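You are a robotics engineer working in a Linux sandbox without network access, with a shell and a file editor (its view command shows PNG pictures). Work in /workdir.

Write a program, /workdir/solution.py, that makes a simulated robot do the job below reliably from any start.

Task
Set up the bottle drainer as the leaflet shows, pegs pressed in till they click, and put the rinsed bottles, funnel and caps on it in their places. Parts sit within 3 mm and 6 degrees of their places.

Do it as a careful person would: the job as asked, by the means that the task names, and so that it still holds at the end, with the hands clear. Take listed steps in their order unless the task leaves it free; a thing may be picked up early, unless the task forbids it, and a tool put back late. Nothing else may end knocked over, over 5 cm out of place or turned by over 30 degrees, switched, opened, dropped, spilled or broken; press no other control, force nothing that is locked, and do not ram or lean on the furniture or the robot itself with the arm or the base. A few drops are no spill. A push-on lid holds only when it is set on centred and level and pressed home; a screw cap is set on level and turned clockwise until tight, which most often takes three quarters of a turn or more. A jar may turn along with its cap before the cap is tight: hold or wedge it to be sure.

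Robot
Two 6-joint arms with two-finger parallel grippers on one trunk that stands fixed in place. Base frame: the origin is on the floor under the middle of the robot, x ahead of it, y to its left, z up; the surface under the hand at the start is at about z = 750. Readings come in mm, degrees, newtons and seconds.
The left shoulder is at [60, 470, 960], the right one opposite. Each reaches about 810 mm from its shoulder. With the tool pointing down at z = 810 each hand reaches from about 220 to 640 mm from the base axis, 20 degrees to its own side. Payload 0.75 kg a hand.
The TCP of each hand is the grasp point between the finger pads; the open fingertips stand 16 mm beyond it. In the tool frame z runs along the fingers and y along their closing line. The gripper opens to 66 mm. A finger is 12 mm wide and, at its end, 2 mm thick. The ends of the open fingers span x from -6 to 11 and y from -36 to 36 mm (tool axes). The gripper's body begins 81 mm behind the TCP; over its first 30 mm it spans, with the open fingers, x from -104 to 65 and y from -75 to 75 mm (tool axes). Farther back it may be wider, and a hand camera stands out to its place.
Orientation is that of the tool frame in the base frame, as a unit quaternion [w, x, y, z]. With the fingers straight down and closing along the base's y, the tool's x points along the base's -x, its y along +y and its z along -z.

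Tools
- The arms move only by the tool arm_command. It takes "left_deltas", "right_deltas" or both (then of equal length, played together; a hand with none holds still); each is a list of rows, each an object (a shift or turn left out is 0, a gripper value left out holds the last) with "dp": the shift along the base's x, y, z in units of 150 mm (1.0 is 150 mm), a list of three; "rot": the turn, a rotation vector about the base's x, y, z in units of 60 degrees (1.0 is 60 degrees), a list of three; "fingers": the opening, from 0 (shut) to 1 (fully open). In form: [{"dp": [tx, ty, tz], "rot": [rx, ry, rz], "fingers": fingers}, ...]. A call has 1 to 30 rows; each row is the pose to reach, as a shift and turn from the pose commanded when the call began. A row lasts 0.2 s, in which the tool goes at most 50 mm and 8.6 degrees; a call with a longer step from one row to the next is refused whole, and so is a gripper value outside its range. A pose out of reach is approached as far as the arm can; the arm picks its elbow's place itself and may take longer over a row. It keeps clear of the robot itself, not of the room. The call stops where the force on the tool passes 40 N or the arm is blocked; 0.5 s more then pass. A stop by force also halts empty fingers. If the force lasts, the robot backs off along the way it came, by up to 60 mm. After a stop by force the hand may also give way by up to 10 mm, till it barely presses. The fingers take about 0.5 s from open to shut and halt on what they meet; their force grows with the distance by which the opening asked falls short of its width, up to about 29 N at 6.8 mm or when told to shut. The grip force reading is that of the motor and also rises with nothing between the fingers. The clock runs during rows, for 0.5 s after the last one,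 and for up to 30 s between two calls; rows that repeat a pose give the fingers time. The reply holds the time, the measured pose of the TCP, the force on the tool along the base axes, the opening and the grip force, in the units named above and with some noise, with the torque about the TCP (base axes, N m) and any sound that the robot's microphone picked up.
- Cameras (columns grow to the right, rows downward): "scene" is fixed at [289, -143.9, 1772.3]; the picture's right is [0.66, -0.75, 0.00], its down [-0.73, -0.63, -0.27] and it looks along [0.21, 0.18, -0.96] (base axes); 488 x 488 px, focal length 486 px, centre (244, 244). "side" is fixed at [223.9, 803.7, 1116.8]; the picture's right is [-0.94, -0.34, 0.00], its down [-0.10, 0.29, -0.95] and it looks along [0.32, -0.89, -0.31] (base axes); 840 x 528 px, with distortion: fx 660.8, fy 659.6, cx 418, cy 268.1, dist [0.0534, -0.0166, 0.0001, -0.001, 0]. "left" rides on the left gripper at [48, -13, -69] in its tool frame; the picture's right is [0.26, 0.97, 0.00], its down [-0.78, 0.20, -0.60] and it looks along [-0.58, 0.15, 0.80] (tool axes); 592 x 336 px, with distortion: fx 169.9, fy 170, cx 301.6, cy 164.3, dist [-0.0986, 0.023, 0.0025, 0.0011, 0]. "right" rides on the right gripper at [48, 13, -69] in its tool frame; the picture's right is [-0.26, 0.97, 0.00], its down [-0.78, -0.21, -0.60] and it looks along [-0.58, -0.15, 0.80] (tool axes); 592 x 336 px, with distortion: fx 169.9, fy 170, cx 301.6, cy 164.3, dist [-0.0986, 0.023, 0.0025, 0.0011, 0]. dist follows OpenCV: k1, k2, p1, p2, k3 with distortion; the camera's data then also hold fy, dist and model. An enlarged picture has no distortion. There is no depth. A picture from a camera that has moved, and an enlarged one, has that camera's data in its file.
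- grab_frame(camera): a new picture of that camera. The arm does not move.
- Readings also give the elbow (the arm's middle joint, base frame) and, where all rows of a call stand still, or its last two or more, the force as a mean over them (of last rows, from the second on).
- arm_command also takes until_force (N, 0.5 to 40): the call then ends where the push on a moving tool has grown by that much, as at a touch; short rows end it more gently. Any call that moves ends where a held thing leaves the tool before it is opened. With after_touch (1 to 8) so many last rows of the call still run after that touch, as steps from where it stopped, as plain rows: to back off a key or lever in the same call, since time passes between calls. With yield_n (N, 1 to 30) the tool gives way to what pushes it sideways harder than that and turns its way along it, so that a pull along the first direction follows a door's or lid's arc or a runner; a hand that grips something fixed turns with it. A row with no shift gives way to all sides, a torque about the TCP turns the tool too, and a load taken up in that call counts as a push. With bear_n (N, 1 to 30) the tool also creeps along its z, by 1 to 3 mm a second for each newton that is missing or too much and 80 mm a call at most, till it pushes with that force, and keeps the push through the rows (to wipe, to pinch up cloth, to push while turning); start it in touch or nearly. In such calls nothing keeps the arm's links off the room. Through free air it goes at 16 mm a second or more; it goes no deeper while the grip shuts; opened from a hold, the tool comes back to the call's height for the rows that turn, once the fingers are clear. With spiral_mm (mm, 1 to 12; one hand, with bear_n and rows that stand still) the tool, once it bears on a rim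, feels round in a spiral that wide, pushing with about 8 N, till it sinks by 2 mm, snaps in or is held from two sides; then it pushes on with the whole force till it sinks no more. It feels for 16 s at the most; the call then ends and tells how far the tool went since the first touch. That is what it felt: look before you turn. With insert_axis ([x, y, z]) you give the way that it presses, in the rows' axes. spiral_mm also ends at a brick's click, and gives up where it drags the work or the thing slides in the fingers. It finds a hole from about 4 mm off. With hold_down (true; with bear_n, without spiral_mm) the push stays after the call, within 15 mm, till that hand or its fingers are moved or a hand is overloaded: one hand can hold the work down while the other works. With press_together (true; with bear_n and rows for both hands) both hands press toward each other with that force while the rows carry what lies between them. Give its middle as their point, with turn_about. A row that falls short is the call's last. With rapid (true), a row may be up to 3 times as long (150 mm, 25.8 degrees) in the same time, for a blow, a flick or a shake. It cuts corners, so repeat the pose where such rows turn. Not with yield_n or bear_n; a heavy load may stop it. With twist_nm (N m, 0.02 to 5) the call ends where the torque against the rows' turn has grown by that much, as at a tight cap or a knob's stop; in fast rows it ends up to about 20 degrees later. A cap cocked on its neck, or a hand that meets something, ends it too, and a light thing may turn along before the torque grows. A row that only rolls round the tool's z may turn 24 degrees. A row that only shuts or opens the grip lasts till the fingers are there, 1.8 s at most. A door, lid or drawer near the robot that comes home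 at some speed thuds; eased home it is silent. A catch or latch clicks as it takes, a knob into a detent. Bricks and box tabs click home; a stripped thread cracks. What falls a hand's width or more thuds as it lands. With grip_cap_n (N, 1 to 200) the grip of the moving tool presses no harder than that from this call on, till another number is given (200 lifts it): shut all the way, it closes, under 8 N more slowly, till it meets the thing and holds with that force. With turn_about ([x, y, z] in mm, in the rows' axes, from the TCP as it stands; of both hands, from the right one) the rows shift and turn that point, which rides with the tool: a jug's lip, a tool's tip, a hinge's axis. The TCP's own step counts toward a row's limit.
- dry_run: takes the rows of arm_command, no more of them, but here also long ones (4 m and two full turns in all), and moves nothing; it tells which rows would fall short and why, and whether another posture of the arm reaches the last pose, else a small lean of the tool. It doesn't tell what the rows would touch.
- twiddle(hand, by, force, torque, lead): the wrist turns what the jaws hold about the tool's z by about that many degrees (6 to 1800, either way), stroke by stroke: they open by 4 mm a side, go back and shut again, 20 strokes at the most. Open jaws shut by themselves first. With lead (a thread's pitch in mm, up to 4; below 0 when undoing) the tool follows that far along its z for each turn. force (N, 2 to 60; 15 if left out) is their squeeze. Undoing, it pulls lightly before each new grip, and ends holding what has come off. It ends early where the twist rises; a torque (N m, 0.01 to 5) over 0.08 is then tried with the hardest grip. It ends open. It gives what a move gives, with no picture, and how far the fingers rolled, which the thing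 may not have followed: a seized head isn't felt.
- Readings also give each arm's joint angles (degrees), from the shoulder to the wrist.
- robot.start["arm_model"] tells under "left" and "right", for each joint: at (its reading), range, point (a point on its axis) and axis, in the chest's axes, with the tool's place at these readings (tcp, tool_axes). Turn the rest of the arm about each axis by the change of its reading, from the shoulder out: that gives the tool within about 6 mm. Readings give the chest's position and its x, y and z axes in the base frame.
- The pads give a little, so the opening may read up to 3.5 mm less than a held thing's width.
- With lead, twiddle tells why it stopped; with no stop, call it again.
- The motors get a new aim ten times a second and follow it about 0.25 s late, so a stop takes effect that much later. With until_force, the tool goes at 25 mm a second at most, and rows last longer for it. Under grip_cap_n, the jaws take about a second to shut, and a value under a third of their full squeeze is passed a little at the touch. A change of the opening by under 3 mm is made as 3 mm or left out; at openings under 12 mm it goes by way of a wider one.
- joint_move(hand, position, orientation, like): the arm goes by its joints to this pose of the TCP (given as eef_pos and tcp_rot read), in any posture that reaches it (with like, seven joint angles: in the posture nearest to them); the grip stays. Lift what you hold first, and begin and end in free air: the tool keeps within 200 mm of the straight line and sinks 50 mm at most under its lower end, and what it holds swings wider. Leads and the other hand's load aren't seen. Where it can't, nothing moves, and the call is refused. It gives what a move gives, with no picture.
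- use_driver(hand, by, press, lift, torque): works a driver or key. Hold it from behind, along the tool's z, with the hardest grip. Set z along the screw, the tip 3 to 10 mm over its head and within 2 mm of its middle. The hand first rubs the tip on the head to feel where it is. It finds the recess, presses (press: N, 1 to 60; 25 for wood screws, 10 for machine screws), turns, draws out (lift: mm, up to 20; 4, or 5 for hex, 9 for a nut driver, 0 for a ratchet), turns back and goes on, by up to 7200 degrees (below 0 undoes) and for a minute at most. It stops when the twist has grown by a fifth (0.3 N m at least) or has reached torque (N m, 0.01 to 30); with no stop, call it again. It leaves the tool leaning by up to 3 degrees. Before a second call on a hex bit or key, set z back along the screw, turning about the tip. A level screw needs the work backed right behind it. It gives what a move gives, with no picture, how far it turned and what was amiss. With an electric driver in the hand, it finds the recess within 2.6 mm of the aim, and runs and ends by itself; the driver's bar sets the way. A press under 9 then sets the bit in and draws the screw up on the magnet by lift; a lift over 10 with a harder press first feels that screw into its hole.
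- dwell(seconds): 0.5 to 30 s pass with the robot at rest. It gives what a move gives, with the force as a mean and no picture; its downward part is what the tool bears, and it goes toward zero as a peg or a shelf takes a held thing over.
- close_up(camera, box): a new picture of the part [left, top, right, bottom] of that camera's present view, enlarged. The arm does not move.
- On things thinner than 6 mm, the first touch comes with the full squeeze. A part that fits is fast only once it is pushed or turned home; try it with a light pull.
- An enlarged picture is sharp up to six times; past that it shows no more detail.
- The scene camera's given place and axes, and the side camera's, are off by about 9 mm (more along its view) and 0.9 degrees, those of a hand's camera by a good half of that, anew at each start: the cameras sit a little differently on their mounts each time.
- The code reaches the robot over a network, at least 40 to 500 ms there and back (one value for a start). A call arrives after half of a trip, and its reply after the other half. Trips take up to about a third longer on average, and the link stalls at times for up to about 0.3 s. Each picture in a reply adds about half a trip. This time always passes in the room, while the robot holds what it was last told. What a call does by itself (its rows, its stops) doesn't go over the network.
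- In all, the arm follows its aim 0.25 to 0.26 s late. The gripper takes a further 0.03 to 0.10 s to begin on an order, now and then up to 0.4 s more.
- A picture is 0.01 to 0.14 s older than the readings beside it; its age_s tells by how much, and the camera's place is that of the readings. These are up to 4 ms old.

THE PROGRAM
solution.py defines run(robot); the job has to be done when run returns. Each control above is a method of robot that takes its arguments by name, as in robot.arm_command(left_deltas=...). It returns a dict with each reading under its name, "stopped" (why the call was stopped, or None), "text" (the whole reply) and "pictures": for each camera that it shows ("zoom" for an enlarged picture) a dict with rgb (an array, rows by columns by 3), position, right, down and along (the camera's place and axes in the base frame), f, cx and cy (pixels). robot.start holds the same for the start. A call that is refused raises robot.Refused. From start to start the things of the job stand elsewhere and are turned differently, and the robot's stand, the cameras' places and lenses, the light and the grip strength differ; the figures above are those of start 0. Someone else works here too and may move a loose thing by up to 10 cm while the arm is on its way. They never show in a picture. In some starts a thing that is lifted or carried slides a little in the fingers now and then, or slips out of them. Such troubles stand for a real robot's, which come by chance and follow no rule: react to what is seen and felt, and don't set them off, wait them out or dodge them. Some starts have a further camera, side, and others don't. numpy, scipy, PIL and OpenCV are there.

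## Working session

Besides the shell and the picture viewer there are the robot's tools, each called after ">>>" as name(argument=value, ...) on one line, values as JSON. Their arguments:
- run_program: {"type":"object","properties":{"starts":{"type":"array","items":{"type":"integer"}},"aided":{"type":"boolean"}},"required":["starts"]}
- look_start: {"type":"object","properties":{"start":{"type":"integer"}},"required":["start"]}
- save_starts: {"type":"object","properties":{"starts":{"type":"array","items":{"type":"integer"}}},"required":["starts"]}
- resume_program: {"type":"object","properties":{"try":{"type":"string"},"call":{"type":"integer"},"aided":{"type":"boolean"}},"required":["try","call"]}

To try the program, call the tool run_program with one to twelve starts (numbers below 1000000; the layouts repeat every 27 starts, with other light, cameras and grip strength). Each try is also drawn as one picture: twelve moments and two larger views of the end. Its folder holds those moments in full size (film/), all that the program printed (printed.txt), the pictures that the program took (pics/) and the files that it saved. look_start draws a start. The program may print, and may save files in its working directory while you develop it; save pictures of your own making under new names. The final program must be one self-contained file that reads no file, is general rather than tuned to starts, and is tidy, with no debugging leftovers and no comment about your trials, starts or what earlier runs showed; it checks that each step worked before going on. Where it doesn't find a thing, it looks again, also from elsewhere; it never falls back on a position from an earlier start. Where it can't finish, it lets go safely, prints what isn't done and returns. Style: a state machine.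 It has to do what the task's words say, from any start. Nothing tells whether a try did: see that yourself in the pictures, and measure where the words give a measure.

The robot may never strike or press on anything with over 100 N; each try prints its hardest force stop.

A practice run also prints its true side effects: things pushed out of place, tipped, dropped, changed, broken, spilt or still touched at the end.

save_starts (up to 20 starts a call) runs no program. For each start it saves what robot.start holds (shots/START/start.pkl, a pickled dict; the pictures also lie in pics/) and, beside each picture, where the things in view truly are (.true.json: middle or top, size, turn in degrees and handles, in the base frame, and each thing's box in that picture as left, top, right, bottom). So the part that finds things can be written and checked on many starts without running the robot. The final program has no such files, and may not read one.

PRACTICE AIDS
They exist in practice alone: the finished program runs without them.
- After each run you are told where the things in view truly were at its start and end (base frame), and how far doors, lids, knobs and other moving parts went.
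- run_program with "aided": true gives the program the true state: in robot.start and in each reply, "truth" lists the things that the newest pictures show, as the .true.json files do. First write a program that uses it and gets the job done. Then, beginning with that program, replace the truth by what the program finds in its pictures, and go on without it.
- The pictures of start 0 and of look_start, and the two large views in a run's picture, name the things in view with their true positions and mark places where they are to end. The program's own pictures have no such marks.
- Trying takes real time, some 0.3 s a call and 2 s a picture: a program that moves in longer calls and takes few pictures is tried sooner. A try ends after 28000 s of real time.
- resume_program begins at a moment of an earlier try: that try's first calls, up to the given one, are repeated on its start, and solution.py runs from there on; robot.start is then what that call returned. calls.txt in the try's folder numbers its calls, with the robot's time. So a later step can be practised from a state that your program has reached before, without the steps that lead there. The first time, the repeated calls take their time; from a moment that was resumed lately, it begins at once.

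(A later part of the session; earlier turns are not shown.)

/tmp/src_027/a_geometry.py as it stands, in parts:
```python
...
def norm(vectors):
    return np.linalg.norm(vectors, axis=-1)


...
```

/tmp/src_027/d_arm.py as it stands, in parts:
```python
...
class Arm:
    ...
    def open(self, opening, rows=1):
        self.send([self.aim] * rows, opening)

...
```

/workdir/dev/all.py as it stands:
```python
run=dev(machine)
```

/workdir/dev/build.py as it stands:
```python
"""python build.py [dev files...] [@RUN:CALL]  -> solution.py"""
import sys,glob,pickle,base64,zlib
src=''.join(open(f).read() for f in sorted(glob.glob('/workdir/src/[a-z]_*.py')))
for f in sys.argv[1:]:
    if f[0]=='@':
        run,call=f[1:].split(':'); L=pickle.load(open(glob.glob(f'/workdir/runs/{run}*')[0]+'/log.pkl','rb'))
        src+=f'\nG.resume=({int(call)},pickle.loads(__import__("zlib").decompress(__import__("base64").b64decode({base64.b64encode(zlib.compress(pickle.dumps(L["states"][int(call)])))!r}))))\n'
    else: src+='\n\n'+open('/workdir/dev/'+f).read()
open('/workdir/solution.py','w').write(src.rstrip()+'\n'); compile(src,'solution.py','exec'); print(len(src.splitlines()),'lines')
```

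>>> run_program(starts=[108,109,110,111,112,113,114,115,116,117,118,119], aided=false)

```text
start 108: the program ran to its end; ended at 1142 s after 739 calls; force stops 0; side effects: none; picture: runs/027_start108/film.png
truly, at the start (base frame, mm): bottle drainer middle [557.0, 4.0, 762.0], turned -94.0 degrees; cap rail middle [478.0, -284.0, 768.0], turned -86.0 degrees; rinsed pink bottle middle [613.0, 357.0, 771.0], turned -89.0 degrees; rinsed cap middle [420.0, -184.0, 763.0], turned -108.0 degrees; rinsed green bottle middle [613.0, 282.0, 771.0], turned -89.0 degrees; rinsed cap middle [401.0, -259.0, 763.0], turned -147.0 degrees; rinsed orange bottle middle [458.0, 281.0, 769.0], turned -89.0 degrees; rinsed cap middle [609.0, -331.0, 759.0], turned -34.0 degrees; rinsed purple bottle middle [459.0, 206.0, 769.0], turned -89.0 degrees; rinsed cap middle [415.0, -336.0, 763.0], turned -86.0 degrees; rinsed yellow bottle middle [458.0, 356.0, 769.0], turned -89.0 degrees; rinsed cap middle [419.0, -384.0, 763.0], turned -86.0 degrees; small funnel middle [621.0, 209.0, 787.0], turned -89.0 degrees; long peg middle [532.0, -179.0, 830.0], turned -86.0 degrees; long peg middle [535.0, -219.0, 830.0], turned -86.0 degrees; long peg middle [538.0, -259.0, 830.0], turned -86.0 degrees
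truly, at the end (base frame, mm): bottle drainer middle [523.0, 4.0, 762.0], turned -95.0 degrees; cap rail middle [452.0, 10.0, 776.0], turned -95.0 degrees; rinsed pink bottle middle [587.0, 80.0, 844.0], turned 85.0 degrees; rinsed cap middle [459.0, 98.0, 787.0], turned -172.0 degrees; rinsed green bottle middle [573.0, -83.0, 845.0], turned -98.0 degrees; rinsed cap middle [457.0, 53.0, 787.0], turned 109.0 degrees; rinsed orange bottle middle [522.0, 87.0, 826.0], turned 85.0 degrees; rinsed cap middle [452.0, 10.0, 787.0], turned -8.0 degrees; rinsed purple bottle middle [515.0, 5.0, 827.0], turned 84.0 degrees; rinsed cap middle [448.0, -34.0, 787.0], turned 169.0 degrees; rinsed yellow bottle middle [507.0, -77.0, 826.0], turned -94.0 degrees; rinsed cap middle [445.0, -77.0, 787.0], turned 1.0 degrees; small funnel middle [580.0, -2.0, 803.0], turned -110.0 degrees; long peg middle [587.0, 81.0, 830.0], turned 85.0 degrees; long peg middle [580.0, -1.0, 830.0], turned 25.0 degrees; long peg middle [573.0, -83.0, 830.0], turned -49.0 degrees
press: the left long peg did not snap in
press: the right long peg did not snap in
align: the orange bottle has slid in the fingers
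The drainer is set up and loaded.

start 109: the program ran to its end; ended at 885 s after 648 calls; force stops 0; side effects: none; picture: runs/027_start109/film.png
truly, at the start (base frame, mm): bottle drainer middle [413.0, 5.0, 762.0], turned -96.0 degrees; cap rail middle [348.0, -290.0, 768.0], turned -90.0 degrees; rinsed pink bottle middle [448.0, 357.0, 771.0], turned -89.0 degrees; rinsed cap middle [282.0, -194.0, 763.0], turned -90.0 degrees; rinsed green bottle middle [449.0, 282.0, 771.0], turned -89.0 degrees; rinsed cap middle [270.0, -267.0, 763.0], turned 16.0 degrees; rinsed orange bottle middle [294.0, 281.0, 769.0], turned -89.0 degrees; rinsed cap middle [279.0, -340.0, 763.0], turned -165.0 degrees; rinsed purple bottle middle [295.0, 206.0, 769.0], turned -89.0 degrees; rinsed cap middle [458.0, -274.0, 759.0], turned -76.0 degrees; rinsed yellow bottle middle [294.0, 356.0, 769.0], turned -89.0 degrees; rinsed cap middle [282.0, -386.0, 763.0], turned -90.0 degrees; small funnel middle [457.0, 209.0, 787.0], turned -89.0 degrees; long peg middle [410.0, -190.0, 830.0], turned -90.0 degrees; long peg middle [410.0, -230.0, 830.0], turned -90.0 degrees; long peg middle [410.0, -270.0, 830.0], turned -90.0 degrees
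truly, at the end (base frame, mm): bottle drainer middle [415.0, 9.0, 762.0], turned -95.0 degrees; cap rail middle [345.0, 14.0, 776.0], turned -95.0 degrees; rinsed pink bottle middle [480.0, 85.0, 844.0], turned 84.0 degrees; rinsed cap middle [353.0, 102.0, 787.0], turned 158.0 degrees; rinsed green bottle middle [466.0, -79.0, 845.0], turned -95.0 degrees; rinsed cap middle [349.0, 59.0, 787.0], turned -139.0 degrees; rinsed orange bottle middle [414.0, 91.0, 827.0], turned 85.0 degrees; rinsed cap middle [341.0, -28.0, 787.0], turned -67.0 degrees; rinsed purple bottle middle [407.0, 9.0, 827.0], turned 84.0 degrees; rinsed cap middle [345.0, 16.0, 787.0], turned -50.0 degrees; rinsed yellow bottle middle [400.0, -72.0, 827.0], turned -96.0 degrees; rinsed cap middle [337.0, -73.0, 787.0], turned 39.0 degrees; small funnel middle [473.0, 4.0, 803.0], turned -125.0 degrees; long peg middle [480.0, 85.0, 830.0], turned -20.0 degrees; long peg middle [473.0, 3.0, 830.0], turned -46.0 degrees; long peg middle [464.0, -79.0, 830.0], turned -49.0 degrees
fetch: the pink bottle is not where it was
The drainer is set up and loaded.

start 110: the program ran to its end; ended at 1087 s after 679 calls; force stops 0; side effects: none; picture: runs/027_start110/film.png
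truly, at the start (base frame, mm): bottle drainer middle [395.0, 50.0, 762.0], turned -90.0 degrees; cap rail middle [343.0, -246.0, 768.0], turned -93.0 degrees; rinsed pink bottle middle [446.0, 424.0, 771.0], turned -87.0 degrees; rinsed cap middle [282.0, -147.0, 763.0], turned -93.0 degrees; rinsed green bottle middle [450.0, 349.0, 771.0], turned -87.0 degrees; rinsed cap middle [280.0, -195.0, 763.0], turned -93.0 degrees; rinsed orange bottle middle [295.0, 341.0, 769.0], turned -87.0 degrees; rinsed cap middle [278.0, -243.0, 763.0], turned -93.0 degrees; rinsed purple bottle middle [299.0, 267.0, 769.0], turned -87.0 degrees; rinsed cap middle [275.0, -291.0, 763.0], turned -93.0 degrees; rinsed yellow bottle middle [291.0, 416.0, 769.0], turned -87.0 degrees; rinsed cap middle [273.0, -339.0, 763.0], turned -93.0 degrees; small funnel middle [461.0, 276.0, 787.0], turned -87.0 degrees; long peg middle [410.0, -149.0, 830.0], turned -93.0 degrees; long peg middle [408.0, -189.0, 830.0], turned -93.0 degrees; long peg middle [406.0, -229.0, 830.0], turned -93.0 degrees
truly, at the end (base frame, mm): bottle drainer middle [395.0, 51.0, 762.0], turned -90.0 degrees; cap rail middle [325.0, 52.0, 776.0], turned -90.0 degrees; rinsed pink bottle middle [453.0, 133.0, 844.0], turned 89.0 degrees; rinsed cap middle [326.0, 141.0, 787.0], turned -3.0 degrees; rinsed green bottle middle [452.0, -31.0, 845.0], turned 89.0 degrees; rinsed cap middle [326.0, 97.0, 787.0], turned 10.0 degrees; rinsed orange bottle middle [387.0, 133.0, 827.0], turned 90.0 degrees; rinsed cap middle [325.0, 52.0, 787.0], turned -19.0 degrees; rinsed purple bottle middle [387.0, 51.0, 826.0], turned -91.0 degrees; rinsed cap middle [325.0, 9.0, 787.0], turned 8.0 degrees; rinsed yellow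 bottle middle [387.0, -31.0, 826.0], turned -91.0 degrees; rinsed cap middle [324.0, -36.0, 787.0], turned 26.0 degrees; small funnel middle [452.0, 52.0, 803.0], turned 3.0 degrees; long peg middle [454.0, 133.0, 830.0], turned 15.0 degrees; long peg middle [453.0, 51.0, 830.0], turned 31.0 degrees; long peg middle [453.0, -31.0, 830.0], turned -59.0 degrees
align: the orange bottle has slid in the fingers
The drainer is set up and loaded.

start 111: the program ran to its end; ended at 1018 s after 636 calls; force stops 0; side effects: none; picture: runs/027_start111/film.png
truly, at the start (base frame, mm): bottle drainer middle [447.0, -89.0, 762.0], turned -87.0 degrees; cap rail middle [397.0, -392.0, 768.0], turned -90.0 degrees; rinsed pink bottle middle [509.0, 261.0, 771.0], turned -91.0 degrees; rinsed cap middle [508.0, -346.0, 759.0], turned 63.0 degrees; rinsed green bottle middle [508.0, 186.0, 771.0], turned -91.0 degrees; rinsed cap middle [331.0, -344.0, 763.0], turned -90.0 degrees; rinsed orange bottle middle [353.0, 190.0, 769.0], turned -91.0 degrees; rinsed cap middle [331.0, -392.0, 763.0], turned -90.0 degrees; rinsed purple bottle middle [351.0, 115.0, 769.0], turned -91.0 degrees; rinsed cap middle [284.0, -239.0, 759.0], turned 44.0 degrees; rinsed yellow bottle middle [354.0, 265.0, 769.0], turned -91.0 degrees; rinsed cap middle [331.0, -488.0, 763.0], turned -90.0 degrees; small funnel middle [514.0, 113.0, 787.0], turned -91.0 degrees; long peg middle [459.0, -292.0, 830.0], turned -90.0 degrees; long peg middle [459.0, -332.0, 830.0], turned -90.0 degrees; long peg middle [459.0, -372.0, 830.0], turned -90.0 degrees
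truly, at the end (base frame, mm): bottle drainer middle [447.0, -89.0, 762.0], turned -87.0 degrees; cap rail middle [378.0, -92.0, 776.0], turned 93.0 degrees; rinsed pink bottle middle [500.0, -4.0, 845.0], turned 93.0 degrees; rinsed cap middle [377.0, -92.0, 787.0], turned 97.0 degrees; rinsed green bottle middle [510.0, -168.0, 844.0], turned -87.0 degrees; rinsed cap middle [375.0, -49.0, 787.0], turned 174.0 degrees; rinsed orange bottle middle [435.0, -7.0, 827.0], turned 93.0 degrees; rinsed cap middle [381.0, -136.0, 787.0], turned 34.0 degrees; rinsed purple bottle middle [440.0, -89.0, 827.0], turned -87.0 degrees; rinsed cap middle [373.0, -6.0, 787.0], turned 94.0 degrees; rinsed yellow bottle middle [445.0, -171.0, 827.0], turned -87.0 degrees; rinsed cap middle [382.0, -179.0, 787.0], turned 63.0 degrees; small funnel middle [505.0, -84.0, 803.0], turned 111.0 degrees; long peg middle [501.0, -3.0, 830.0], turned 34.0 degrees; long peg middle [505.0, -85.0, 830.0], turned 50.0 degrees; long peg middle [510.0, -167.0, 830.0], turned 64.0 degrees
The drainer is set up and loaded.

start 112: the program ran to its end; ended at 1262 s after 710 calls; force stops 0; side effects: none; picture: runs/027_start112/film.png
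truly, at the start (base frame, mm): bottle drainer middle [470.0, -36.0, 762.0], turned -92.0 degrees; cap rail middle [372.0, -349.0, 768.0], turned -92.0 degrees; rinsed pink bottle middle [515.0, 315.0, 771.0], turned -94.0 degrees; rinsed cap middle [309.0, -251.0, 763.0], turned -92.0 degrees; rinsed green bottle middle [509.0, 240.0, 771.0], turned -94.0 degrees; rinsed cap middle [307.0, -299.0, 763.0], turned -92.0 degrees; rinsed orange bottle middle [355.0, 252.0, 769.0], turned -94.0 degrees; rinsed cap middle [292.0, -193.0, 759.0], turned 143.0 degrees; rinsed purple bottle middle [349.0, 177.0, 769.0], turned -94.0 degrees; rinsed cap middle [308.0, -355.0, 763.0], turned -129.0 degrees; rinsed yellow bottle middle [361.0, 327.0, 769.0], turned -94.0 degrees; rinsed cap middle [302.0, -442.0, 763.0], turned -92.0 degrees; small funnel middle [511.0, 166.0, 787.0], turned -94.0 degrees; long peg middle [437.0, -251.0, 830.0], turned -92.0 degrees; long peg middle [436.0, -291.0, 830.0], turned -92.0 degrees; long peg middle [434.0, -331.0, 830.0], turned -92.0 degrees
truly, at the end (base frame, mm): bottle drainer middle [470.0, -36.0, 762.0], turned -92.0 degrees; cap rail middle [400.0, -34.0, 776.0], turned -92.0 degrees; rinsed pink bottle middle [529.0, 44.0, 844.0], turned 89.0 degrees; rinsed cap middle [402.0, 12.0, 787.0], turned 25.0 degrees; rinsed green bottle middle [524.0, -120.0, 844.0], turned -94.0 degrees; rinsed cap middle [400.0, -34.0, 787.0], turned -35.0 degrees; rinsed orange bottle middle [463.0, 46.0, 827.0], turned 88.0 degrees; rinsed cap middle [403.0, 54.0, 787.0], turned -114.0 degrees; rinsed purple bottle middle [461.0, -36.0, 826.0], turned 87.0 degrees; rinsed cap middle [398.0, -78.0, 787.0], turned 122.0 degrees; rinsed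 yellow bottle middle [459.0, -117.0, 827.0], turned -91.0 degrees; rinsed cap middle [396.0, -122.0, 787.0], turned 70.0 degrees; small funnel middle [528.0, -37.0, 803.0], turned -21.0 degrees; long peg middle [530.0, 44.0, 830.0], turned 28.0 degrees; long peg middle [528.0, -38.0, 830.0], turned 28.0 degrees; long peg middle [525.0, -120.0, 830.0], turned -46.0 degrees
The drainer is set up and loaded.

start 113: the program ran to its end; ended at 945 s after 655 calls; force stops 0; side effects: none; picture: runs/027_start113/film.png
truly, at the start (base frame, mm): bottle drainer middle [399.0, 46.0, 762.0], turned -92.0 degrees; cap rail middle [339.0, -243.0, 768.0], turned -93.0 degrees; rinsed pink bottle middle [449.0, 413.0, 771.0], turned -87.0 degrees; rinsed cap middle [252.0, -135.0, 763.0], turned -116.0 degrees; rinsed green bottle middle [453.0, 339.0, 771.0], turned -87.0 degrees; rinsed cap middle [276.0, -191.0, 763.0], turned -93.0 degrees; rinsed orange bottle middle [298.0, 330.0, 769.0], turned -87.0 degrees; rinsed cap middle [257.0, -236.0, 763.0], turned -87.0 degrees; rinsed purple bottle middle [303.0, 255.0, 769.0], turned -87.0 degrees; rinsed cap middle [271.0, -287.0, 763.0], turned -93.0 degrees; rinsed yellow bottle middle [294.0, 405.0, 769.0], turned -87.0 degrees; rinsed cap middle [268.0, -335.0, 763.0], turned -93.0 degrees; small funnel middle [465.0, 265.0, 787.0], turned -87.0 degrees; long peg middle [406.0, -146.0, 830.0], turned -93.0 degrees; long peg middle [404.0, -186.0, 830.0], turned -93.0 degrees; long peg middle [402.0, -226.0, 830.0], turned -93.0 degrees
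truly, at the end (base frame, mm): bottle drainer middle [400.0, 47.0, 762.0], turned -92.0 degrees; cap rail middle [330.0, 48.0, 776.0], turned -92.0 degrees; rinsed pink bottle middle [460.0, 127.0, 845.0], turned 88.0 degrees; rinsed cap middle [333.0, 137.0, 787.0], turned -13.0 degrees; rinsed green bottle middle [454.0, -37.0, 844.0], turned 87.0 degrees; rinsed cap middle [331.0, 92.0, 787.0], turned 114.0 degrees; rinsed orange bottle middle [394.0, 129.0, 827.0], turned 87.0 degrees; rinsed cap middle [330.0, 50.0, 787.0], turned 167.0 degrees; rinsed purple bottle middle [392.0, 47.0, 827.0], turned 88.0 degrees; rinsed cap middle [328.0, 4.0, 787.0], turned 9.0 degrees; rinsed yellow bottle middle [388.0, -35.0, 826.0], turned -92.0 degrees; rinsed cap middle [327.0, -39.0, 787.0], turned 40.0 degrees; small funnel middle [456.0, 44.0, 803.0], turned 6.0 degrees; long peg middle [460.0, 127.0, 830.0], turned 13.0 degrees; long peg middle [458.0, 45.0, 830.0], turned 31.0 degrees; long peg middle [455.0, -37.0, 830.0], turned -61.0 degrees
The drainer is set up and loaded.

start 114: the program ran to its end; ended at 1072 s after 698 calls; force stops 0; side effects: none; picture: runs/027_start114/film.png
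truly, at the start (base frame, mm): bottle drainer middle [508.0, -140.0, 762.0], turned -94.0 degrees; cap rail middle [452.0, -440.0, 768.0], turned -88.0 degrees; rinsed pink bottle middle [564.0, 214.0, 771.0], turned -91.0 degrees; rinsed cap middle [383.0, -346.0, 763.0], turned -88.0 degrees; rinsed green bottle middle [563.0, 139.0, 771.0], turned -91.0 degrees; rinsed cap middle [559.0, -340.0, 759.0], turned -151.0 degrees; rinsed orange bottle middle [408.0, 141.0, 769.0], turned -91.0 degrees; rinsed cap middle [386.0, -442.0, 763.0], turned -88.0 degrees; rinsed purple bottle middle [407.0, 66.0, 769.0], turned -91.0 degrees; rinsed cap middle [388.0, -490.0, 763.0], turned -88.0 degrees; rinsed yellow bottle middle [409.0, 216.0, 769.0], turned -91.0 degrees; rinsed cap middle [390.0, -538.0, 763.0], turned -88.0 degrees; small funnel middle [569.0, 65.0, 787.0], turned -91.0 degrees; long peg middle [511.0, -338.0, 830.0], turned -88.0 degrees; long peg middle [512.0, -378.0, 830.0], turned -88.0 degrees; long peg middle [514.0, -418.0, 830.0], turned -88.0 degrees
truly, at the end (base frame, mm): bottle drainer middle [508.0, -140.0, 762.0], turned -94.0 degrees; cap rail middle [439.0, -135.0, 776.0], turned 86.0 degrees; rinsed pink bottle middle [572.0, -63.0, 845.0], turned -96.0 degrees; rinsed cap middle [442.0, -91.0, 787.0], turned 123.0 degrees; rinsed green bottle middle [559.0, -227.0, 845.0], turned -95.0 degrees; rinsed cap middle [445.0, -48.0, 787.0], turned -157.0 degrees; rinsed orange bottle middle [506.0, -58.0, 826.0], turned -94.0 degrees; rinsed cap middle [438.0, -136.0, 787.0], turned -177.0 degrees; rinsed purple bottle middle [500.0, -140.0, 826.0], turned -94.0 degrees; rinsed cap middle [436.0, -180.0, 787.0], turned 57.0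 degrees; rinsed yellow bottle middle [495.0, -222.0, 826.0], turned -97.0 degrees; rinsed cap middle [432.0, -223.0, 787.0], turned 102.0 degrees; small funnel middle [565.0, -144.0, 803.0], turned -148.0 degrees; long peg middle [572.0, -62.0, 830.0], turned 23.0 degrees; long peg middle [566.0, -144.0, 830.0], turned 55.0 degrees; long peg middle [561.0, -226.0, 830.0], turned 55.0 degrees
fetch: the funnel is not where it was
The drainer is set up and loaded.

start 115: the program ran to its end; ended at 979 s after 649 calls; force stops 0; side effects: none; picture: runs/027_start115/film.png
truly, at the start (base frame, mm): bottle drainer middle [417.0, 41.0, 762.0], turned -91.0 degrees; cap rail middle [350.0, -253.0, 768.0], turned -91.0 degrees; rinsed pink bottle middle [462.0, 394.0, 771.0], turned -90.0 degrees; rinsed cap middle [285.0, -156.0, 763.0], turned -91.0 degrees; rinsed green bottle middle [462.0, 319.0, 771.0], turned -90.0 degrees; rinsed cap middle [284.0, -204.0, 763.0], turned -91.0 degrees; rinsed orange bottle middle [307.0, 319.0, 769.0], turned -90.0 degrees; rinsed cap middle [284.0, -252.0, 763.0], turned -91.0 degrees; rinsed purple bottle middle [307.0, 244.0, 769.0], turned -90.0 degrees; rinsed cap middle [460.0, -297.0, 759.0], turned 22.0 degrees; rinsed yellow bottle middle [307.0, 394.0, 769.0], turned -90.0 degrees; rinsed cap middle [282.0, -348.0, 763.0], turned -91.0 degrees; small funnel middle [470.0, 246.0, 787.0], turned -90.0 degrees; long peg middle [413.0, -154.0, 830.0], turned -91.0 degrees; long peg middle [413.0, -194.0, 830.0], turned -91.0 degrees; long peg middle [412.0, -234.0, 830.0], turned -91.0 degrees
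truly, at the end (base frame, mm): bottle drainer middle [417.0, 42.0, 762.0], turned -91.0 degrees; cap rail middle [347.0, 44.0, 776.0], turned -91.0 degrees; rinsed pink bottle middle [477.0, 123.0, 845.0], turned 89.0 degrees; rinsed cap middle [348.0, 131.0, 787.0], turned -2.0 degrees; rinsed green bottle middle [473.0, -42.0, 845.0], turned 88.0 degrees; rinsed cap middle [349.0, 88.0, 787.0], turned -33.0 degrees; rinsed orange bottle middle [410.0, 125.0, 826.0], turned 86.0 degrees; rinsed cap middle [347.0, 44.0, 787.0], turned 162.0 degrees; rinsed purple bottle middle [408.0, 43.0, 827.0], turned -91.0 degrees; rinsed cap middle [346.0, -1.0, 787.0], turned 36.0 degrees; rinsed yellow bottle middle [407.0, -40.0, 826.0], turned -91.0 degrees; rinsed cap middle [345.0, -43.0, 787.0], turned 52.0 degrees; small funnel middle [474.0, 40.0, 803.0], turned -1.0 degrees; long peg middle [477.0, 123.0, 830.0], turned 15.0 degrees; long peg middle [475.0, 41.0, 830.0], turned 30.0 degrees; long peg middle [473.0, -41.0, 830.0], turned -58.0 degrees
align: the pink bottle has slid in the fingers
The drainer is set up and loaded.

start 116: the program ran to its end; ended at 871 s after 601 calls; force stops 0; side effects: none; picture: runs/027_start116/film.png
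truly, at the start (base frame, mm): bottle drainer middle [398.0, 7.0, 762.0], turned -92.0 degrees; cap rail middle [372.0, -303.0, 768.0], turned -89.0 degrees; rinsed pink bottle middle [452.0, 357.0, 771.0], turned -90.0 degrees; rinsed cap middle [252.0, -135.0, 759.0], turned -29.0 degrees; rinsed green bottle middle [452.0, 282.0, 771.0], turned -90.0 degrees; rinsed cap middle [305.0, -256.0, 763.0], turned -89.0 degrees; rinsed orange bottle middle [298.0, 282.0, 769.0], turned -90.0 degrees; rinsed cap middle [306.0, -304.0, 763.0], turned -89.0 degrees; rinsed purple bottle middle [298.0, 207.0, 769.0], turned -90.0 degrees; rinsed cap middle [307.0, -352.0, 763.0], turned -89.0 degrees; rinsed yellow bottle middle [298.0, 357.0, 769.0], turned -90.0 degrees; rinsed cap middle [308.0, -400.0, 763.0], turned -89.0 degrees; small funnel middle [460.0, 208.0, 787.0], turned -90.0 degrees; long peg middle [432.0, -201.0, 830.0], turned -89.0 degrees; long peg middle [432.0, -241.0, 830.0], turned -89.0 degrees; long peg middle [433.0, -281.0, 830.0], turned -89.0 degrees
truly, at the end (base frame, mm): bottle drainer middle [398.0, 8.0, 762.0], turned -92.0 degrees; cap rail middle [329.0, 11.0, 776.0], turned -92.0 degrees; rinsed pink bottle middle [460.0, 87.0, 845.0], turned 88.0 degrees; rinsed cap middle [330.0, 99.0, 787.0], turned -107.0 degrees; rinsed green bottle middle [452.0, -77.0, 844.0], turned -94.0 degrees; rinsed cap middle [331.0, 55.0, 787.0], turned -48.0 degrees; rinsed orange bottle middle [393.0, 90.0, 827.0], turned -93.0 degrees; rinsed cap middle [328.0, 11.0, 787.0], turned -2.0 degrees; rinsed purple bottle middle [391.0, 8.0, 827.0], turned 85.0 degrees; rinsed cap middle [326.0, -34.0, 787.0], turned -3.0 degrees; rinsed yellow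 bottle middle [386.0, -75.0, 826.0], turned -93.0 degrees; rinsed cap middle [325.0, -76.0, 787.0], turned 42.0 degrees; small funnel middle [456.0, 6.0, 803.0], turned -120.0 degrees; long peg middle [460.0, 87.0, 830.0], turned -32.0 degrees; long peg middle [456.0, 5.0, 830.0], turned -61.0 degrees; long peg middle [452.0, -77.0, 830.0], turned 57.0 degrees
The drainer is set up and loaded.

start 117: the program ran to its end; ended at 981 s after 715 calls; force stops 0; side effects: none; picture: runs/027_start117/film.png
truly, at the start (base frame, mm): bottle drainer middle [424.0, -36.0, 762.0], turned -91.0 degrees; cap rail middle [328.0, -346.0, 768.0], turned -87.0 degrees; rinsed pink bottle middle [454.0, 314.0, 771.0], turned -90.0 degrees; rinsed cap middle [459.0, -374.0, 759.0], turned -19.0 degrees; rinsed green bottle middle [454.0, 239.0, 771.0], turned -90.0 degrees; rinsed cap middle [260.0, -301.0, 763.0], turned -87.0 degrees; rinsed orange bottle middle [299.0, 240.0, 769.0], turned -90.0 degrees; rinsed cap middle [232.0, -245.0, 763.0], turned -24.0 degrees; rinsed purple bottle middle [298.0, 165.0, 769.0], turned -90.0 degrees; rinsed cap middle [264.0, -397.0, 763.0], turned -87.0 degrees; rinsed yellow bottle middle [299.0, 315.0, 769.0], turned -90.0 degrees; rinsed cap middle [266.0, -445.0, 763.0], turned -87.0 degrees; small funnel middle [461.0, 165.0, 787.0], turned -90.0 degrees; long peg middle [385.0, -243.0, 830.0], turned -87.0 degrees; long peg middle [387.0, -283.0, 830.0], turned -87.0 degrees; long peg middle [389.0, -323.0, 830.0], turned -87.0 degrees
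truly, at the end (base frame, mm): bottle drainer middle [424.0, -36.0, 762.0], turned -91.0 degrees; cap rail middle [355.0, -34.0, 776.0], turned 89.0 degrees; rinsed pink bottle middle [484.0, 45.0, 845.0], turned 88.0 degrees; rinsed cap middle [354.0, -36.0, 787.0], turned 9.0 degrees; rinsed green bottle middle [479.0, -119.0, 844.0], turned 92.0 degrees; rinsed cap middle [355.0, 10.0, 787.0], turned 135.0 degrees; rinsed orange bottle middle [417.0, 46.0, 827.0], turned -94.0 degrees; rinsed cap middle [357.0, 53.0, 787.0], turned -164.0 degrees; rinsed purple bottle middle [416.0, -36.0, 827.0], turned 87.0 degrees; rinsed cap middle [353.0, -78.0, 787.0], turned 42.0 degrees; rinsed yellow bottle middle [414.0, -118.0, 827.0], turned -92.0 degrees; rinsed cap middle [351.0, -121.0, 787.0], turned 60.0 degrees; small funnel middle [482.0, -38.0, 803.0], turned -2.0 degrees; long peg middle [484.0, 45.0, 830.0], turned -30.0 degrees; long peg middle [482.0, -38.0, 830.0], turned 59.0 degrees; long peg middle [480.0, -119.0, 830.0], turned -31.0 degrees
press: the left long peg did not snap in
fetch: the green bottle is not where it was
hand_over: the green bottle has slid in the fingers
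The drainer is set up and loaded.

start 118: the program ran to its end; ended at 1118 s after 692 calls; force stops 0; side effects: none; picture: runs/027_start118/film.png
truly, at the start (base frame, mm): bottle drainer middle [457.0, -155.0, 762.0], turned -97.0 degrees; cap rail middle [376.0, -461.0, 768.0], turned -87.0 degrees; rinsed pink bottle middle [513.0, 207.0, 771.0], turned -95.0 degrees; rinsed cap middle [305.0, -368.0, 763.0], turned -87.0 degrees; rinsed green bottle middle [506.0, 132.0, 771.0], turned -95.0 degrees; rinsed cap middle [308.0, -416.0, 763.0], turned -87.0 degrees; rinsed orange bottle middle [352.0, 146.0, 769.0], turned -95.0 degrees; rinsed cap middle [311.0, -510.0, 763.0], turned -93.0 degrees; rinsed purple bottle middle [345.0, 72.0, 769.0], turned -95.0 degrees; rinsed cap middle [512.0, -330.0, 759.0], turned -156.0 degrees; rinsed yellow bottle middle [359.0, 221.0, 769.0], turned -95.0 degrees; rinsed cap middle [315.0, -560.0, 763.0], turned -87.0 degrees; small funnel middle [507.0, 58.0, 787.0], turned -95.0 degrees; long peg middle [433.0, -358.0, 830.0], turned -87.0 degrees; long peg middle [435.0, -398.0, 830.0], turned -87.0 degrees; long peg middle [437.0, -438.0, 830.0], turned -87.0 degrees
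truly, at the end (base frame, mm): bottle drainer middle [457.0, -155.0, 762.0], turned -97.0 degrees; cap rail middle [389.0, -146.0, 776.0], turned 83.0 degrees; rinsed pink bottle middle [525.0, -81.0, 845.0], turned -96.0 degrees; rinsed cap middle [394.0, -104.0, 787.0], turned 27.0 degrees; rinsed green bottle middle [503.0, -244.0, 845.0], turned -100.0 degrees; rinsed cap middle [387.0, -148.0, 787.0], turned 54.0 degrees; rinsed orange bottle middle [460.0, -73.0, 827.0], turned -97.0 degrees; rinsed cap middle [382.0, -190.0, 787.0], turned 80.0 degrees; rinsed purple bottle middle [449.0, -154.0, 826.0], turned -99.0 degrees; rinsed cap middle [400.0, -60.0, 787.0], turned 166.0 degrees; rinsed yellow bottle middle [438.0, -236.0, 827.0], turned -99.0 degrees; rinsed cap middle [377.0, -234.0, 787.0], turned 71.0 degrees; small funnel middle [514.0, -163.0, 803.0], turned -148.0 degrees; long peg middle [525.0, -81.0, 830.0], turned -37.0 degrees; long peg middle [514.0, -163.0, 830.0], turned 66.0 degrees; long peg middle [505.0, -244.0, 830.0], turned 83.0 degrees
fetch: the cap rail is not where it was
The drainer is set up and loaded.

start 119: the program ran to its end; ended at 949 s after 689 calls; force stops 0; side effects: none; picture: runs/027_start119/film.png
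truly, at the start (base frame, mm): bottle drainer middle [497.0, -40.0, 762.0], turned -86.0 degrees; cap rail middle [443.0, -342.0, 768.0], turned -88.0 degrees; rinsed pink bottle middle [571.0, 322.0, 771.0], turned -91.0 degrees; rinsed cap middle [373.0, -248.0, 763.0], turned -88.0 degrees; rinsed green bottle middle [570.0, 247.0, 771.0], turned -91.0 degrees; rinsed cap middle [375.0, -296.0, 763.0], turned -88.0 degrees; rinsed orange bottle middle [415.0, 249.0, 769.0], turned -91.0 degrees; rinsed cap middle [377.0, -344.0, 763.0], turned -88.0 degrees; rinsed purple bottle middle [414.0, 174.0, 769.0], turned -91.0 degrees; rinsed cap middle [379.0, -392.0, 763.0], turned -88.0 degrees; rinsed yellow bottle middle [416.0, 324.0, 769.0], turned -91.0 degrees; rinsed cap middle [381.0, -440.0, 763.0], turned -88.0 degrees; small funnel middle [577.0, 173.0, 787.0], turned -91.0 degrees; long peg middle [501.0, -239.0, 830.0], turned -88.0 degrees; long peg middle [503.0, -279.0, 830.0], turned -88.0 degrees; long peg middle [504.0, -319.0, 830.0], turned -88.0 degrees
truly, at the end (base frame, mm): bottle drainer middle [497.0, -40.0, 762.0], turned -86.0 degrees; cap rail middle [427.0, -45.0, 776.0], turned -86.0 degrees; rinsed pink bottle middle [549.0, 45.0, 844.0], turned 93.0 degrees; rinsed cap middle [420.0, 41.0, 787.0], turned -146.0 degrees; rinsed green bottle middle [560.0, -118.0, 845.0], turned -89.0 degrees; rinsed cap middle [424.0, -2.0, 787.0], turned 51.0 degrees; rinsed orange bottle middle [483.0, 42.0, 826.0], turned 94.0 degrees; rinsed cap middle [427.0, -45.0, 787.0], turned 62.0 degrees; rinsed purple bottle middle [488.0, -40.0, 827.0], turned -87.0 degrees; rinsed cap middle [430.0, -89.0, 787.0], turned -146.0 degrees; rinsed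 yellow bottle middle [493.0, -122.0, 826.0], turned -87.0 degrees; rinsed cap middle [433.0, -132.0, 787.0], turned 81.0 degrees; small funnel middle [555.0, -37.0, 803.0], turned 4.0 degrees; long peg middle [549.0, 45.0, 830.0], turned 4.0 degrees; long peg middle [554.0, -36.0, 830.0], turned 19.0 degrees; long peg middle [560.0, -118.0, 830.0], turned 33.0 degrees
press: the right long peg did not snap in
The drainer is set up and loaded.
```

```bash
cd /workdir; cp solution.py /tmp/solution_027.py; ls runs/027_start108; ls runs/027_start108/film | head -20; ls runs/027_start108/pics | wc -l; cat runs/027_start108/printed.txt; head -5 runs/027_start108/calls.txt; du -sh runs; df -h /workdir | tail -1
```

```text
calls.txt
film
film.png
pics
printed.txt
solution.py
00_0s.png
01_37s.png
02_80s.png
03_122s.png
04_181s.png
05_255s.png
06_397s.png
07_553s.png
08_721s.png
09_847s.png
10_989s.png
11_1142s.png
622
press: the left long peg did not snap in
press: the right long peg did not snap in
align: the orange bottle has slid in the fingers
The drainer is set up and loaded.
1 1.2 s joint_move
2 5.3 s arm_command
3 6.5 s joint_move
4 9.6 s arm_command
5 9.9 s close_up
16G	runs
/dev/vda        252G   18G   64G  22% /
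```

View /workdir/runs/027_start108/film.png

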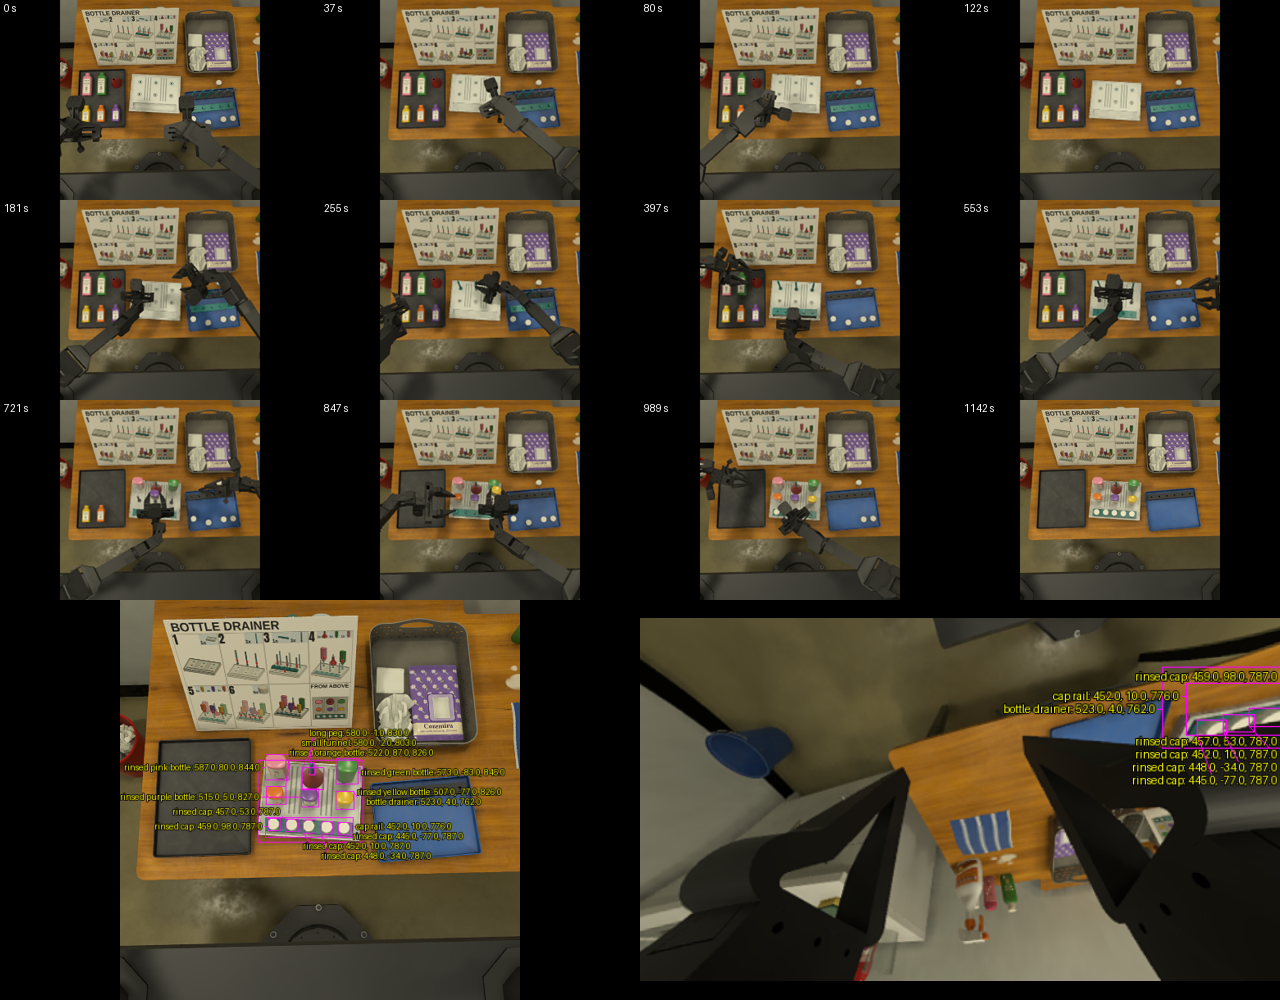

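```bash
cd /workdir/dev; cat > ends.py <<'E'
"""python ends.py file : lines 'start | deck x y yaw | rail x y z yaw | pink | green | orange | purple | yellow (x y z yaw) | funnel x y z | caps x y ... | pegs x y ...'"""
import sys,numpy as np
from scipy.optimize import least_squares
P=dict(rail=(-70,0,776),pink=(58,82,844.5),green=(58,-82,844.5),orange=(-8,82,826.5),purple=(-8,0,826.5),yellow=(-8,-82,826.5),funnel=(58,0,803))
for line in open(sys.argv[1]):
    f=[np.array(x.split(),float) for x in line.split('|')]; s=int(f[0][0]); d=f[1]; caps=f[9].reshape(-1,2); pegs=f[10].reshape(-1,2)
    def loc(p,v):
        a=np.radians(v[2]+90); return (np.asarray(p)[...,:2]-v[:2])@np.array([[np.cos(a),-np.sin(a)],[np.sin(a),np.cos(a)]])
    v=least_squares(lambda v:np.r_[(v-d)/.29,(loc(pegs,v)-[(58,82),(58,0),(58,-82)]).ravel()/.6,(loc(f[2],v)-(-70,0))/.6],d).x
    out=[];worst=0;wy=0
    for (n,p),x in zip(P.items(),f[2:9]):
        e=np.linalg.norm(np.r_[loc(x,v)-p[:2],x[2]-p[2]]); y=(x[3]-v[2]+90)%180-90 if len(x)>3 else 0; out.append('%s %.1f/%+.0f'%(n[:3],e,y)); worst=max(worst,e); wy=max(wy,abs(y))
    c=loc(caps,v); c=c[np.argsort(-c[:,1])]-[(-70,y) for y in(88,44,0,-44,-88)]; e=np.linalg.norm(c,axis=1); pe=np.linalg.norm(loc(pegs,v)-[(58,82),(58,0),(58,-82)],axis=1)
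    print(s,' '.join(out),'caps',e.round(1),'pegs',pe.round(1),'WORST %.1f mm %.1f deg'%(max(worst,e.max(),pe.max()),wy))
E
cat > e027.txt <<'E'
108|523 4 -95|452 10 776 -95|587 80 844 85|573 -83 845 -98|522 87 826 85|515 5 827 84|507 -77 826 -94|580 -2 803|459 98 457 53 452 10 448 -34 445 -77|587 81 580 -1 573 -83
109|415 9 -95|345 14 776 -95|480 85 844 84|466 -79 845 -95|414 91 827 85|407 9 827 84|400 -72 827 -96|473 4 803|353 102 349 59 341 -28 345 16 337 -73|480 85 473 3 464 -79
110|395 51 -90|325 52 776 -90|453 133 844 89|452 -31 845 89|387 133 827 90|387 51 826 -91|387 -31 826 -91|452 52 803|326 141 326 97 325 52 325 9 324 -36|454 133 453 51 453 -31
111|447 -89 -87|378 -92 776 93|500 -4 845 93|510 -168 844 -87|435 -7 827 93|440 -89 827 -87|445 -171 827 -87|505 -84 803|377 -92 375 -49 381 -136 373 -6 382 -179|501 -3 505 -85 510 -167
112|470 -36 -92|400 -34 776 -92|529 44 844 89|524 -120 844 -94|463 46 827 88|461 -36 826 87|459 -117 827 -91|528 -37 803|402 12 400 -34 403 54 398 -78 396 -122|530 44 528 -38 525 -120
113|400 47 -92|330 48 776 -92|460 127 845 88|454 -37 844 87|394 129 827 87|392 47 827 88|388 -35 826 -92|456 44 803|333 137 331 92 330 50 328 4 327 -39|460 127 458 45 455 -37
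114|508 -140 -94|439 -135 776 86|572 -63 845 -96|559 -227 845 -95|506 -58 826 -94|500 -140 826 -94|495 -222 826 -97|565 -144 803|442 -91 445 -48 438 -136 436 -180 432 -223|572 -62 566 -144 561 -226
115|417 42 -91|347 44 776 -91|477 123 845 89|473 -42 845 88|410 125 826 86|408 43 827 -91|407 -40 826 -91|474 40 803|348 131 349 88 347 44 346 -1 345 -43|477 123 475 41 473 -41
116|398 8 -92|329 11 776 -92|460 87 845 88|452 -77 844 -94|393 90 827 -93|391 8 827 85|386 -75 826 -93|456 6 803|330 99 331 55 328 11 326 -34 325 -76|460 87 456 5 452 -77
117|424 -36 -91|355 -34 776 89|484 45 845 88|479 -119 844 92|417 46 827 -94|416 -36 827 87|414 -118 827 -92|482 -38 803|354 -36 355 10 357 53 353 -78 351 -121|484 45 482 -38 480 -119
118|457 -155 -97|389 -146 776 83|525 -81 845 -96|503 -244 845 -100|460 -73 827 -97|449 -154 826 -99|438 -236 827 -99|514 -163 803|394 -104 387 -148 382 -190 400 -60 377 -234|525 -81 514 -163 505 -244
119|497 -40 -86|427 -45 776 -86|549 45 844 93|560 -118 845 -89|483 42 826 94|488 -40 827 -87|493 -122 826 -87|555 -37 803|420 41 424 -2 427 -45 430 -89 433 -132|549 45 554 -36 560 -118
E
python ends.py e027.txt
```

```text
108 rai 0.8/-0 pin 0.9/-0 gre 0.7/-3 ora 0.9/-0 pur 0.7/-1 yel 0.7/+1 fun 1.1/+0 caps [1.4 0.9 0.8 1.1 0.7] pegs [0.5 0.3 0.4] WORST 1.4 mm 3.1 deg
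109 rai 1.0/+0 pin 0.5/-1 gre 1.2/+0 ora 0.6/+0 pur 0.6/-1 yel 0.9/-1 fun 0.8/+0 caps [0.6 0.2 1.  0.8 0.4] pegs [0.1 0.5 1.2] WORST 1.2 mm 0.8 deg
110 rai 0.6/+0 pin 0.7/-1 gre 0.9/-1 ora 0.7/+0 pur 0.6/-1 yel 0.6/-1 fun 1.5/+0 caps [1.6 1.7 0.6 1.6 0.9] pegs [0.6 0.1 0.2] WORST 1.7 mm 0.8 deg
111 rai 0.8/-0 pin 0.9/-0 gre 0.9/-0 ora 0.6/-0 pur 0.9/-0 yel 1.3/-0 fun 1.4/+0 caps [1.5 0.5 0.6 1.3 1.3] pegs [0.6 0.4 0.4] WORST 1.5 mm 0.2 deg
112 rai 0.2/-0 pin 1.6/+1 gre 1.3/-2 ora 1.6/-0 pur 1.0/-1 yel 0.9/+1 fun 1.0/+0 caps [0.3 1.9 0.2 0.5 1.1] pegs [0.5 0.2 0.2] WORST 1.9 mm 2.1 deg
113 rai 0.9/-0 pin 0.6/-0 gre 1.4/-1 ora 0.6/-1 pur 0.5/-0 yel 1.5/-0 fun 2.1/+0 caps [0.4 0.9 1.1 1.1 0.2] pegs [0.4 0.1 0.4] WORST 2.1 mm 1.3 deg
114 rai 0.6/-0 pin 1.0/-2 gre 2.0/-1 ora 0.6/-0 pur 0.8/-0 yel 1.0/-3 fun 1.1/+0 caps [0.8 0.6 1.  1.1 0.4] pegs [0.3 0.1 0.6] WORST 2.0 mm 3.0 deg
115 rai 0.4/+0 pin 0.6/+0 gre 1.1/-1 ora 1.1/-3 pur 1.3/+0 yel 0.7/+0 fun 1.3/+0 caps [1.1 1.1 0.4 0.6 1.4] pegs [0.3 0.1 0.3] WORST 1.4 mm 2.8 deg
116 rai 0.8/+1 pin 0.6/+1 gre 0.8/-1 ora 0.9/-0 pur 1.0/-2 yel 1.5/-0 fun 0.7/+0 caps [2.1 0.9 0.2 1.  1.2] pegs [0.4 0.3 0.6] WORST 2.1 mm 2.5 deg
117 rai 0.9/+0 pin 0.6/-1 gre 1.4/+3 ora 1.1/-3 pur 0.6/-2 yel 0.6/-1 fun 0.7/+0 caps [1.1 0.4 1.6 0.4 1.8] pegs [0.3 0.7 0.4] WORST 1.8 mm 3.3 deg
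118 rai 1.3/+0 pin 0.5/+1 gre 1.6/-3 ora 0.7/+0 pur 0.6/-2 yel 1.3/-2 fun 1.0/+0 caps [1.5 1.5 1.8 0.3 0.4] pegs [0.  1.  0.6] WORST 1.8 mm 2.8 deg
119 rai 0.1/+0 pin 0.8/-1 gre 0.6/-3 ora 1.0/+0 pur 1.2/-1 yel 1.6/-1 fun 0.9/+0 caps [2.1 1.  0.1 0.2 0.7] pegs [0.6 0.7 0.2] WORST 2.1 mm 2.9 deg
```

```bash
cd /workdir/dev; export OMP_NUM_THREADS=1 OPENBLAS_NUM_THREADS=1
sed -i 's/most=12/most=30/' hooks.py; python build.py hooks.py all.py; cat stats.py | head -40
```

```text
2201 lines
from fin import *
rows={}
for run in sys.argv[1:]:
  for d in sorted(glob.glob(f'/workdir/runs/{run}*')):
    L=getlog(d); tr=[v['truth'] for v in L['views'] if v['camera']=='scene' and v['truth'] and v['truth'][0]['name']=='bottle drainer'][-1]
    st=L['states'][max(L['states'])]['things']; T={t.name:t for t in leaflet()}
    for n,(o,tilt,turn) in rel(tr).items():
        if st[n][1] is None or not st[n][3]: continue
        e=inv(T[n].place)@st[n][1]; m=carry(e,[T[n].shape.middle])[0]; k=n if 'bottle' in n else T[n].shape.kind
        rows.setdefault(k,[]).append((o[0],o[1],norm(o[:2]),tilt,turn,m[0],m[1],(yaw(e)+90)%180-90,int(d.split('start')[1])))
for k,r in rows.items():
    r=np.array(r); print('%-14s n%d mean'%(k,len(r)),r[:,:2].mean(0),'sd',r[:,:2].std(0),'max',np.sort(r[:,2])[-3:],'est err sd',(r[:,:2]-r[:,5:7]).std(0),'tiltmax',r[:,3].max())
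    if 'bottle' in k: print('     yaw',r[:,4].astype(int),'\n     est',r[:,7].round().astype(int))
```

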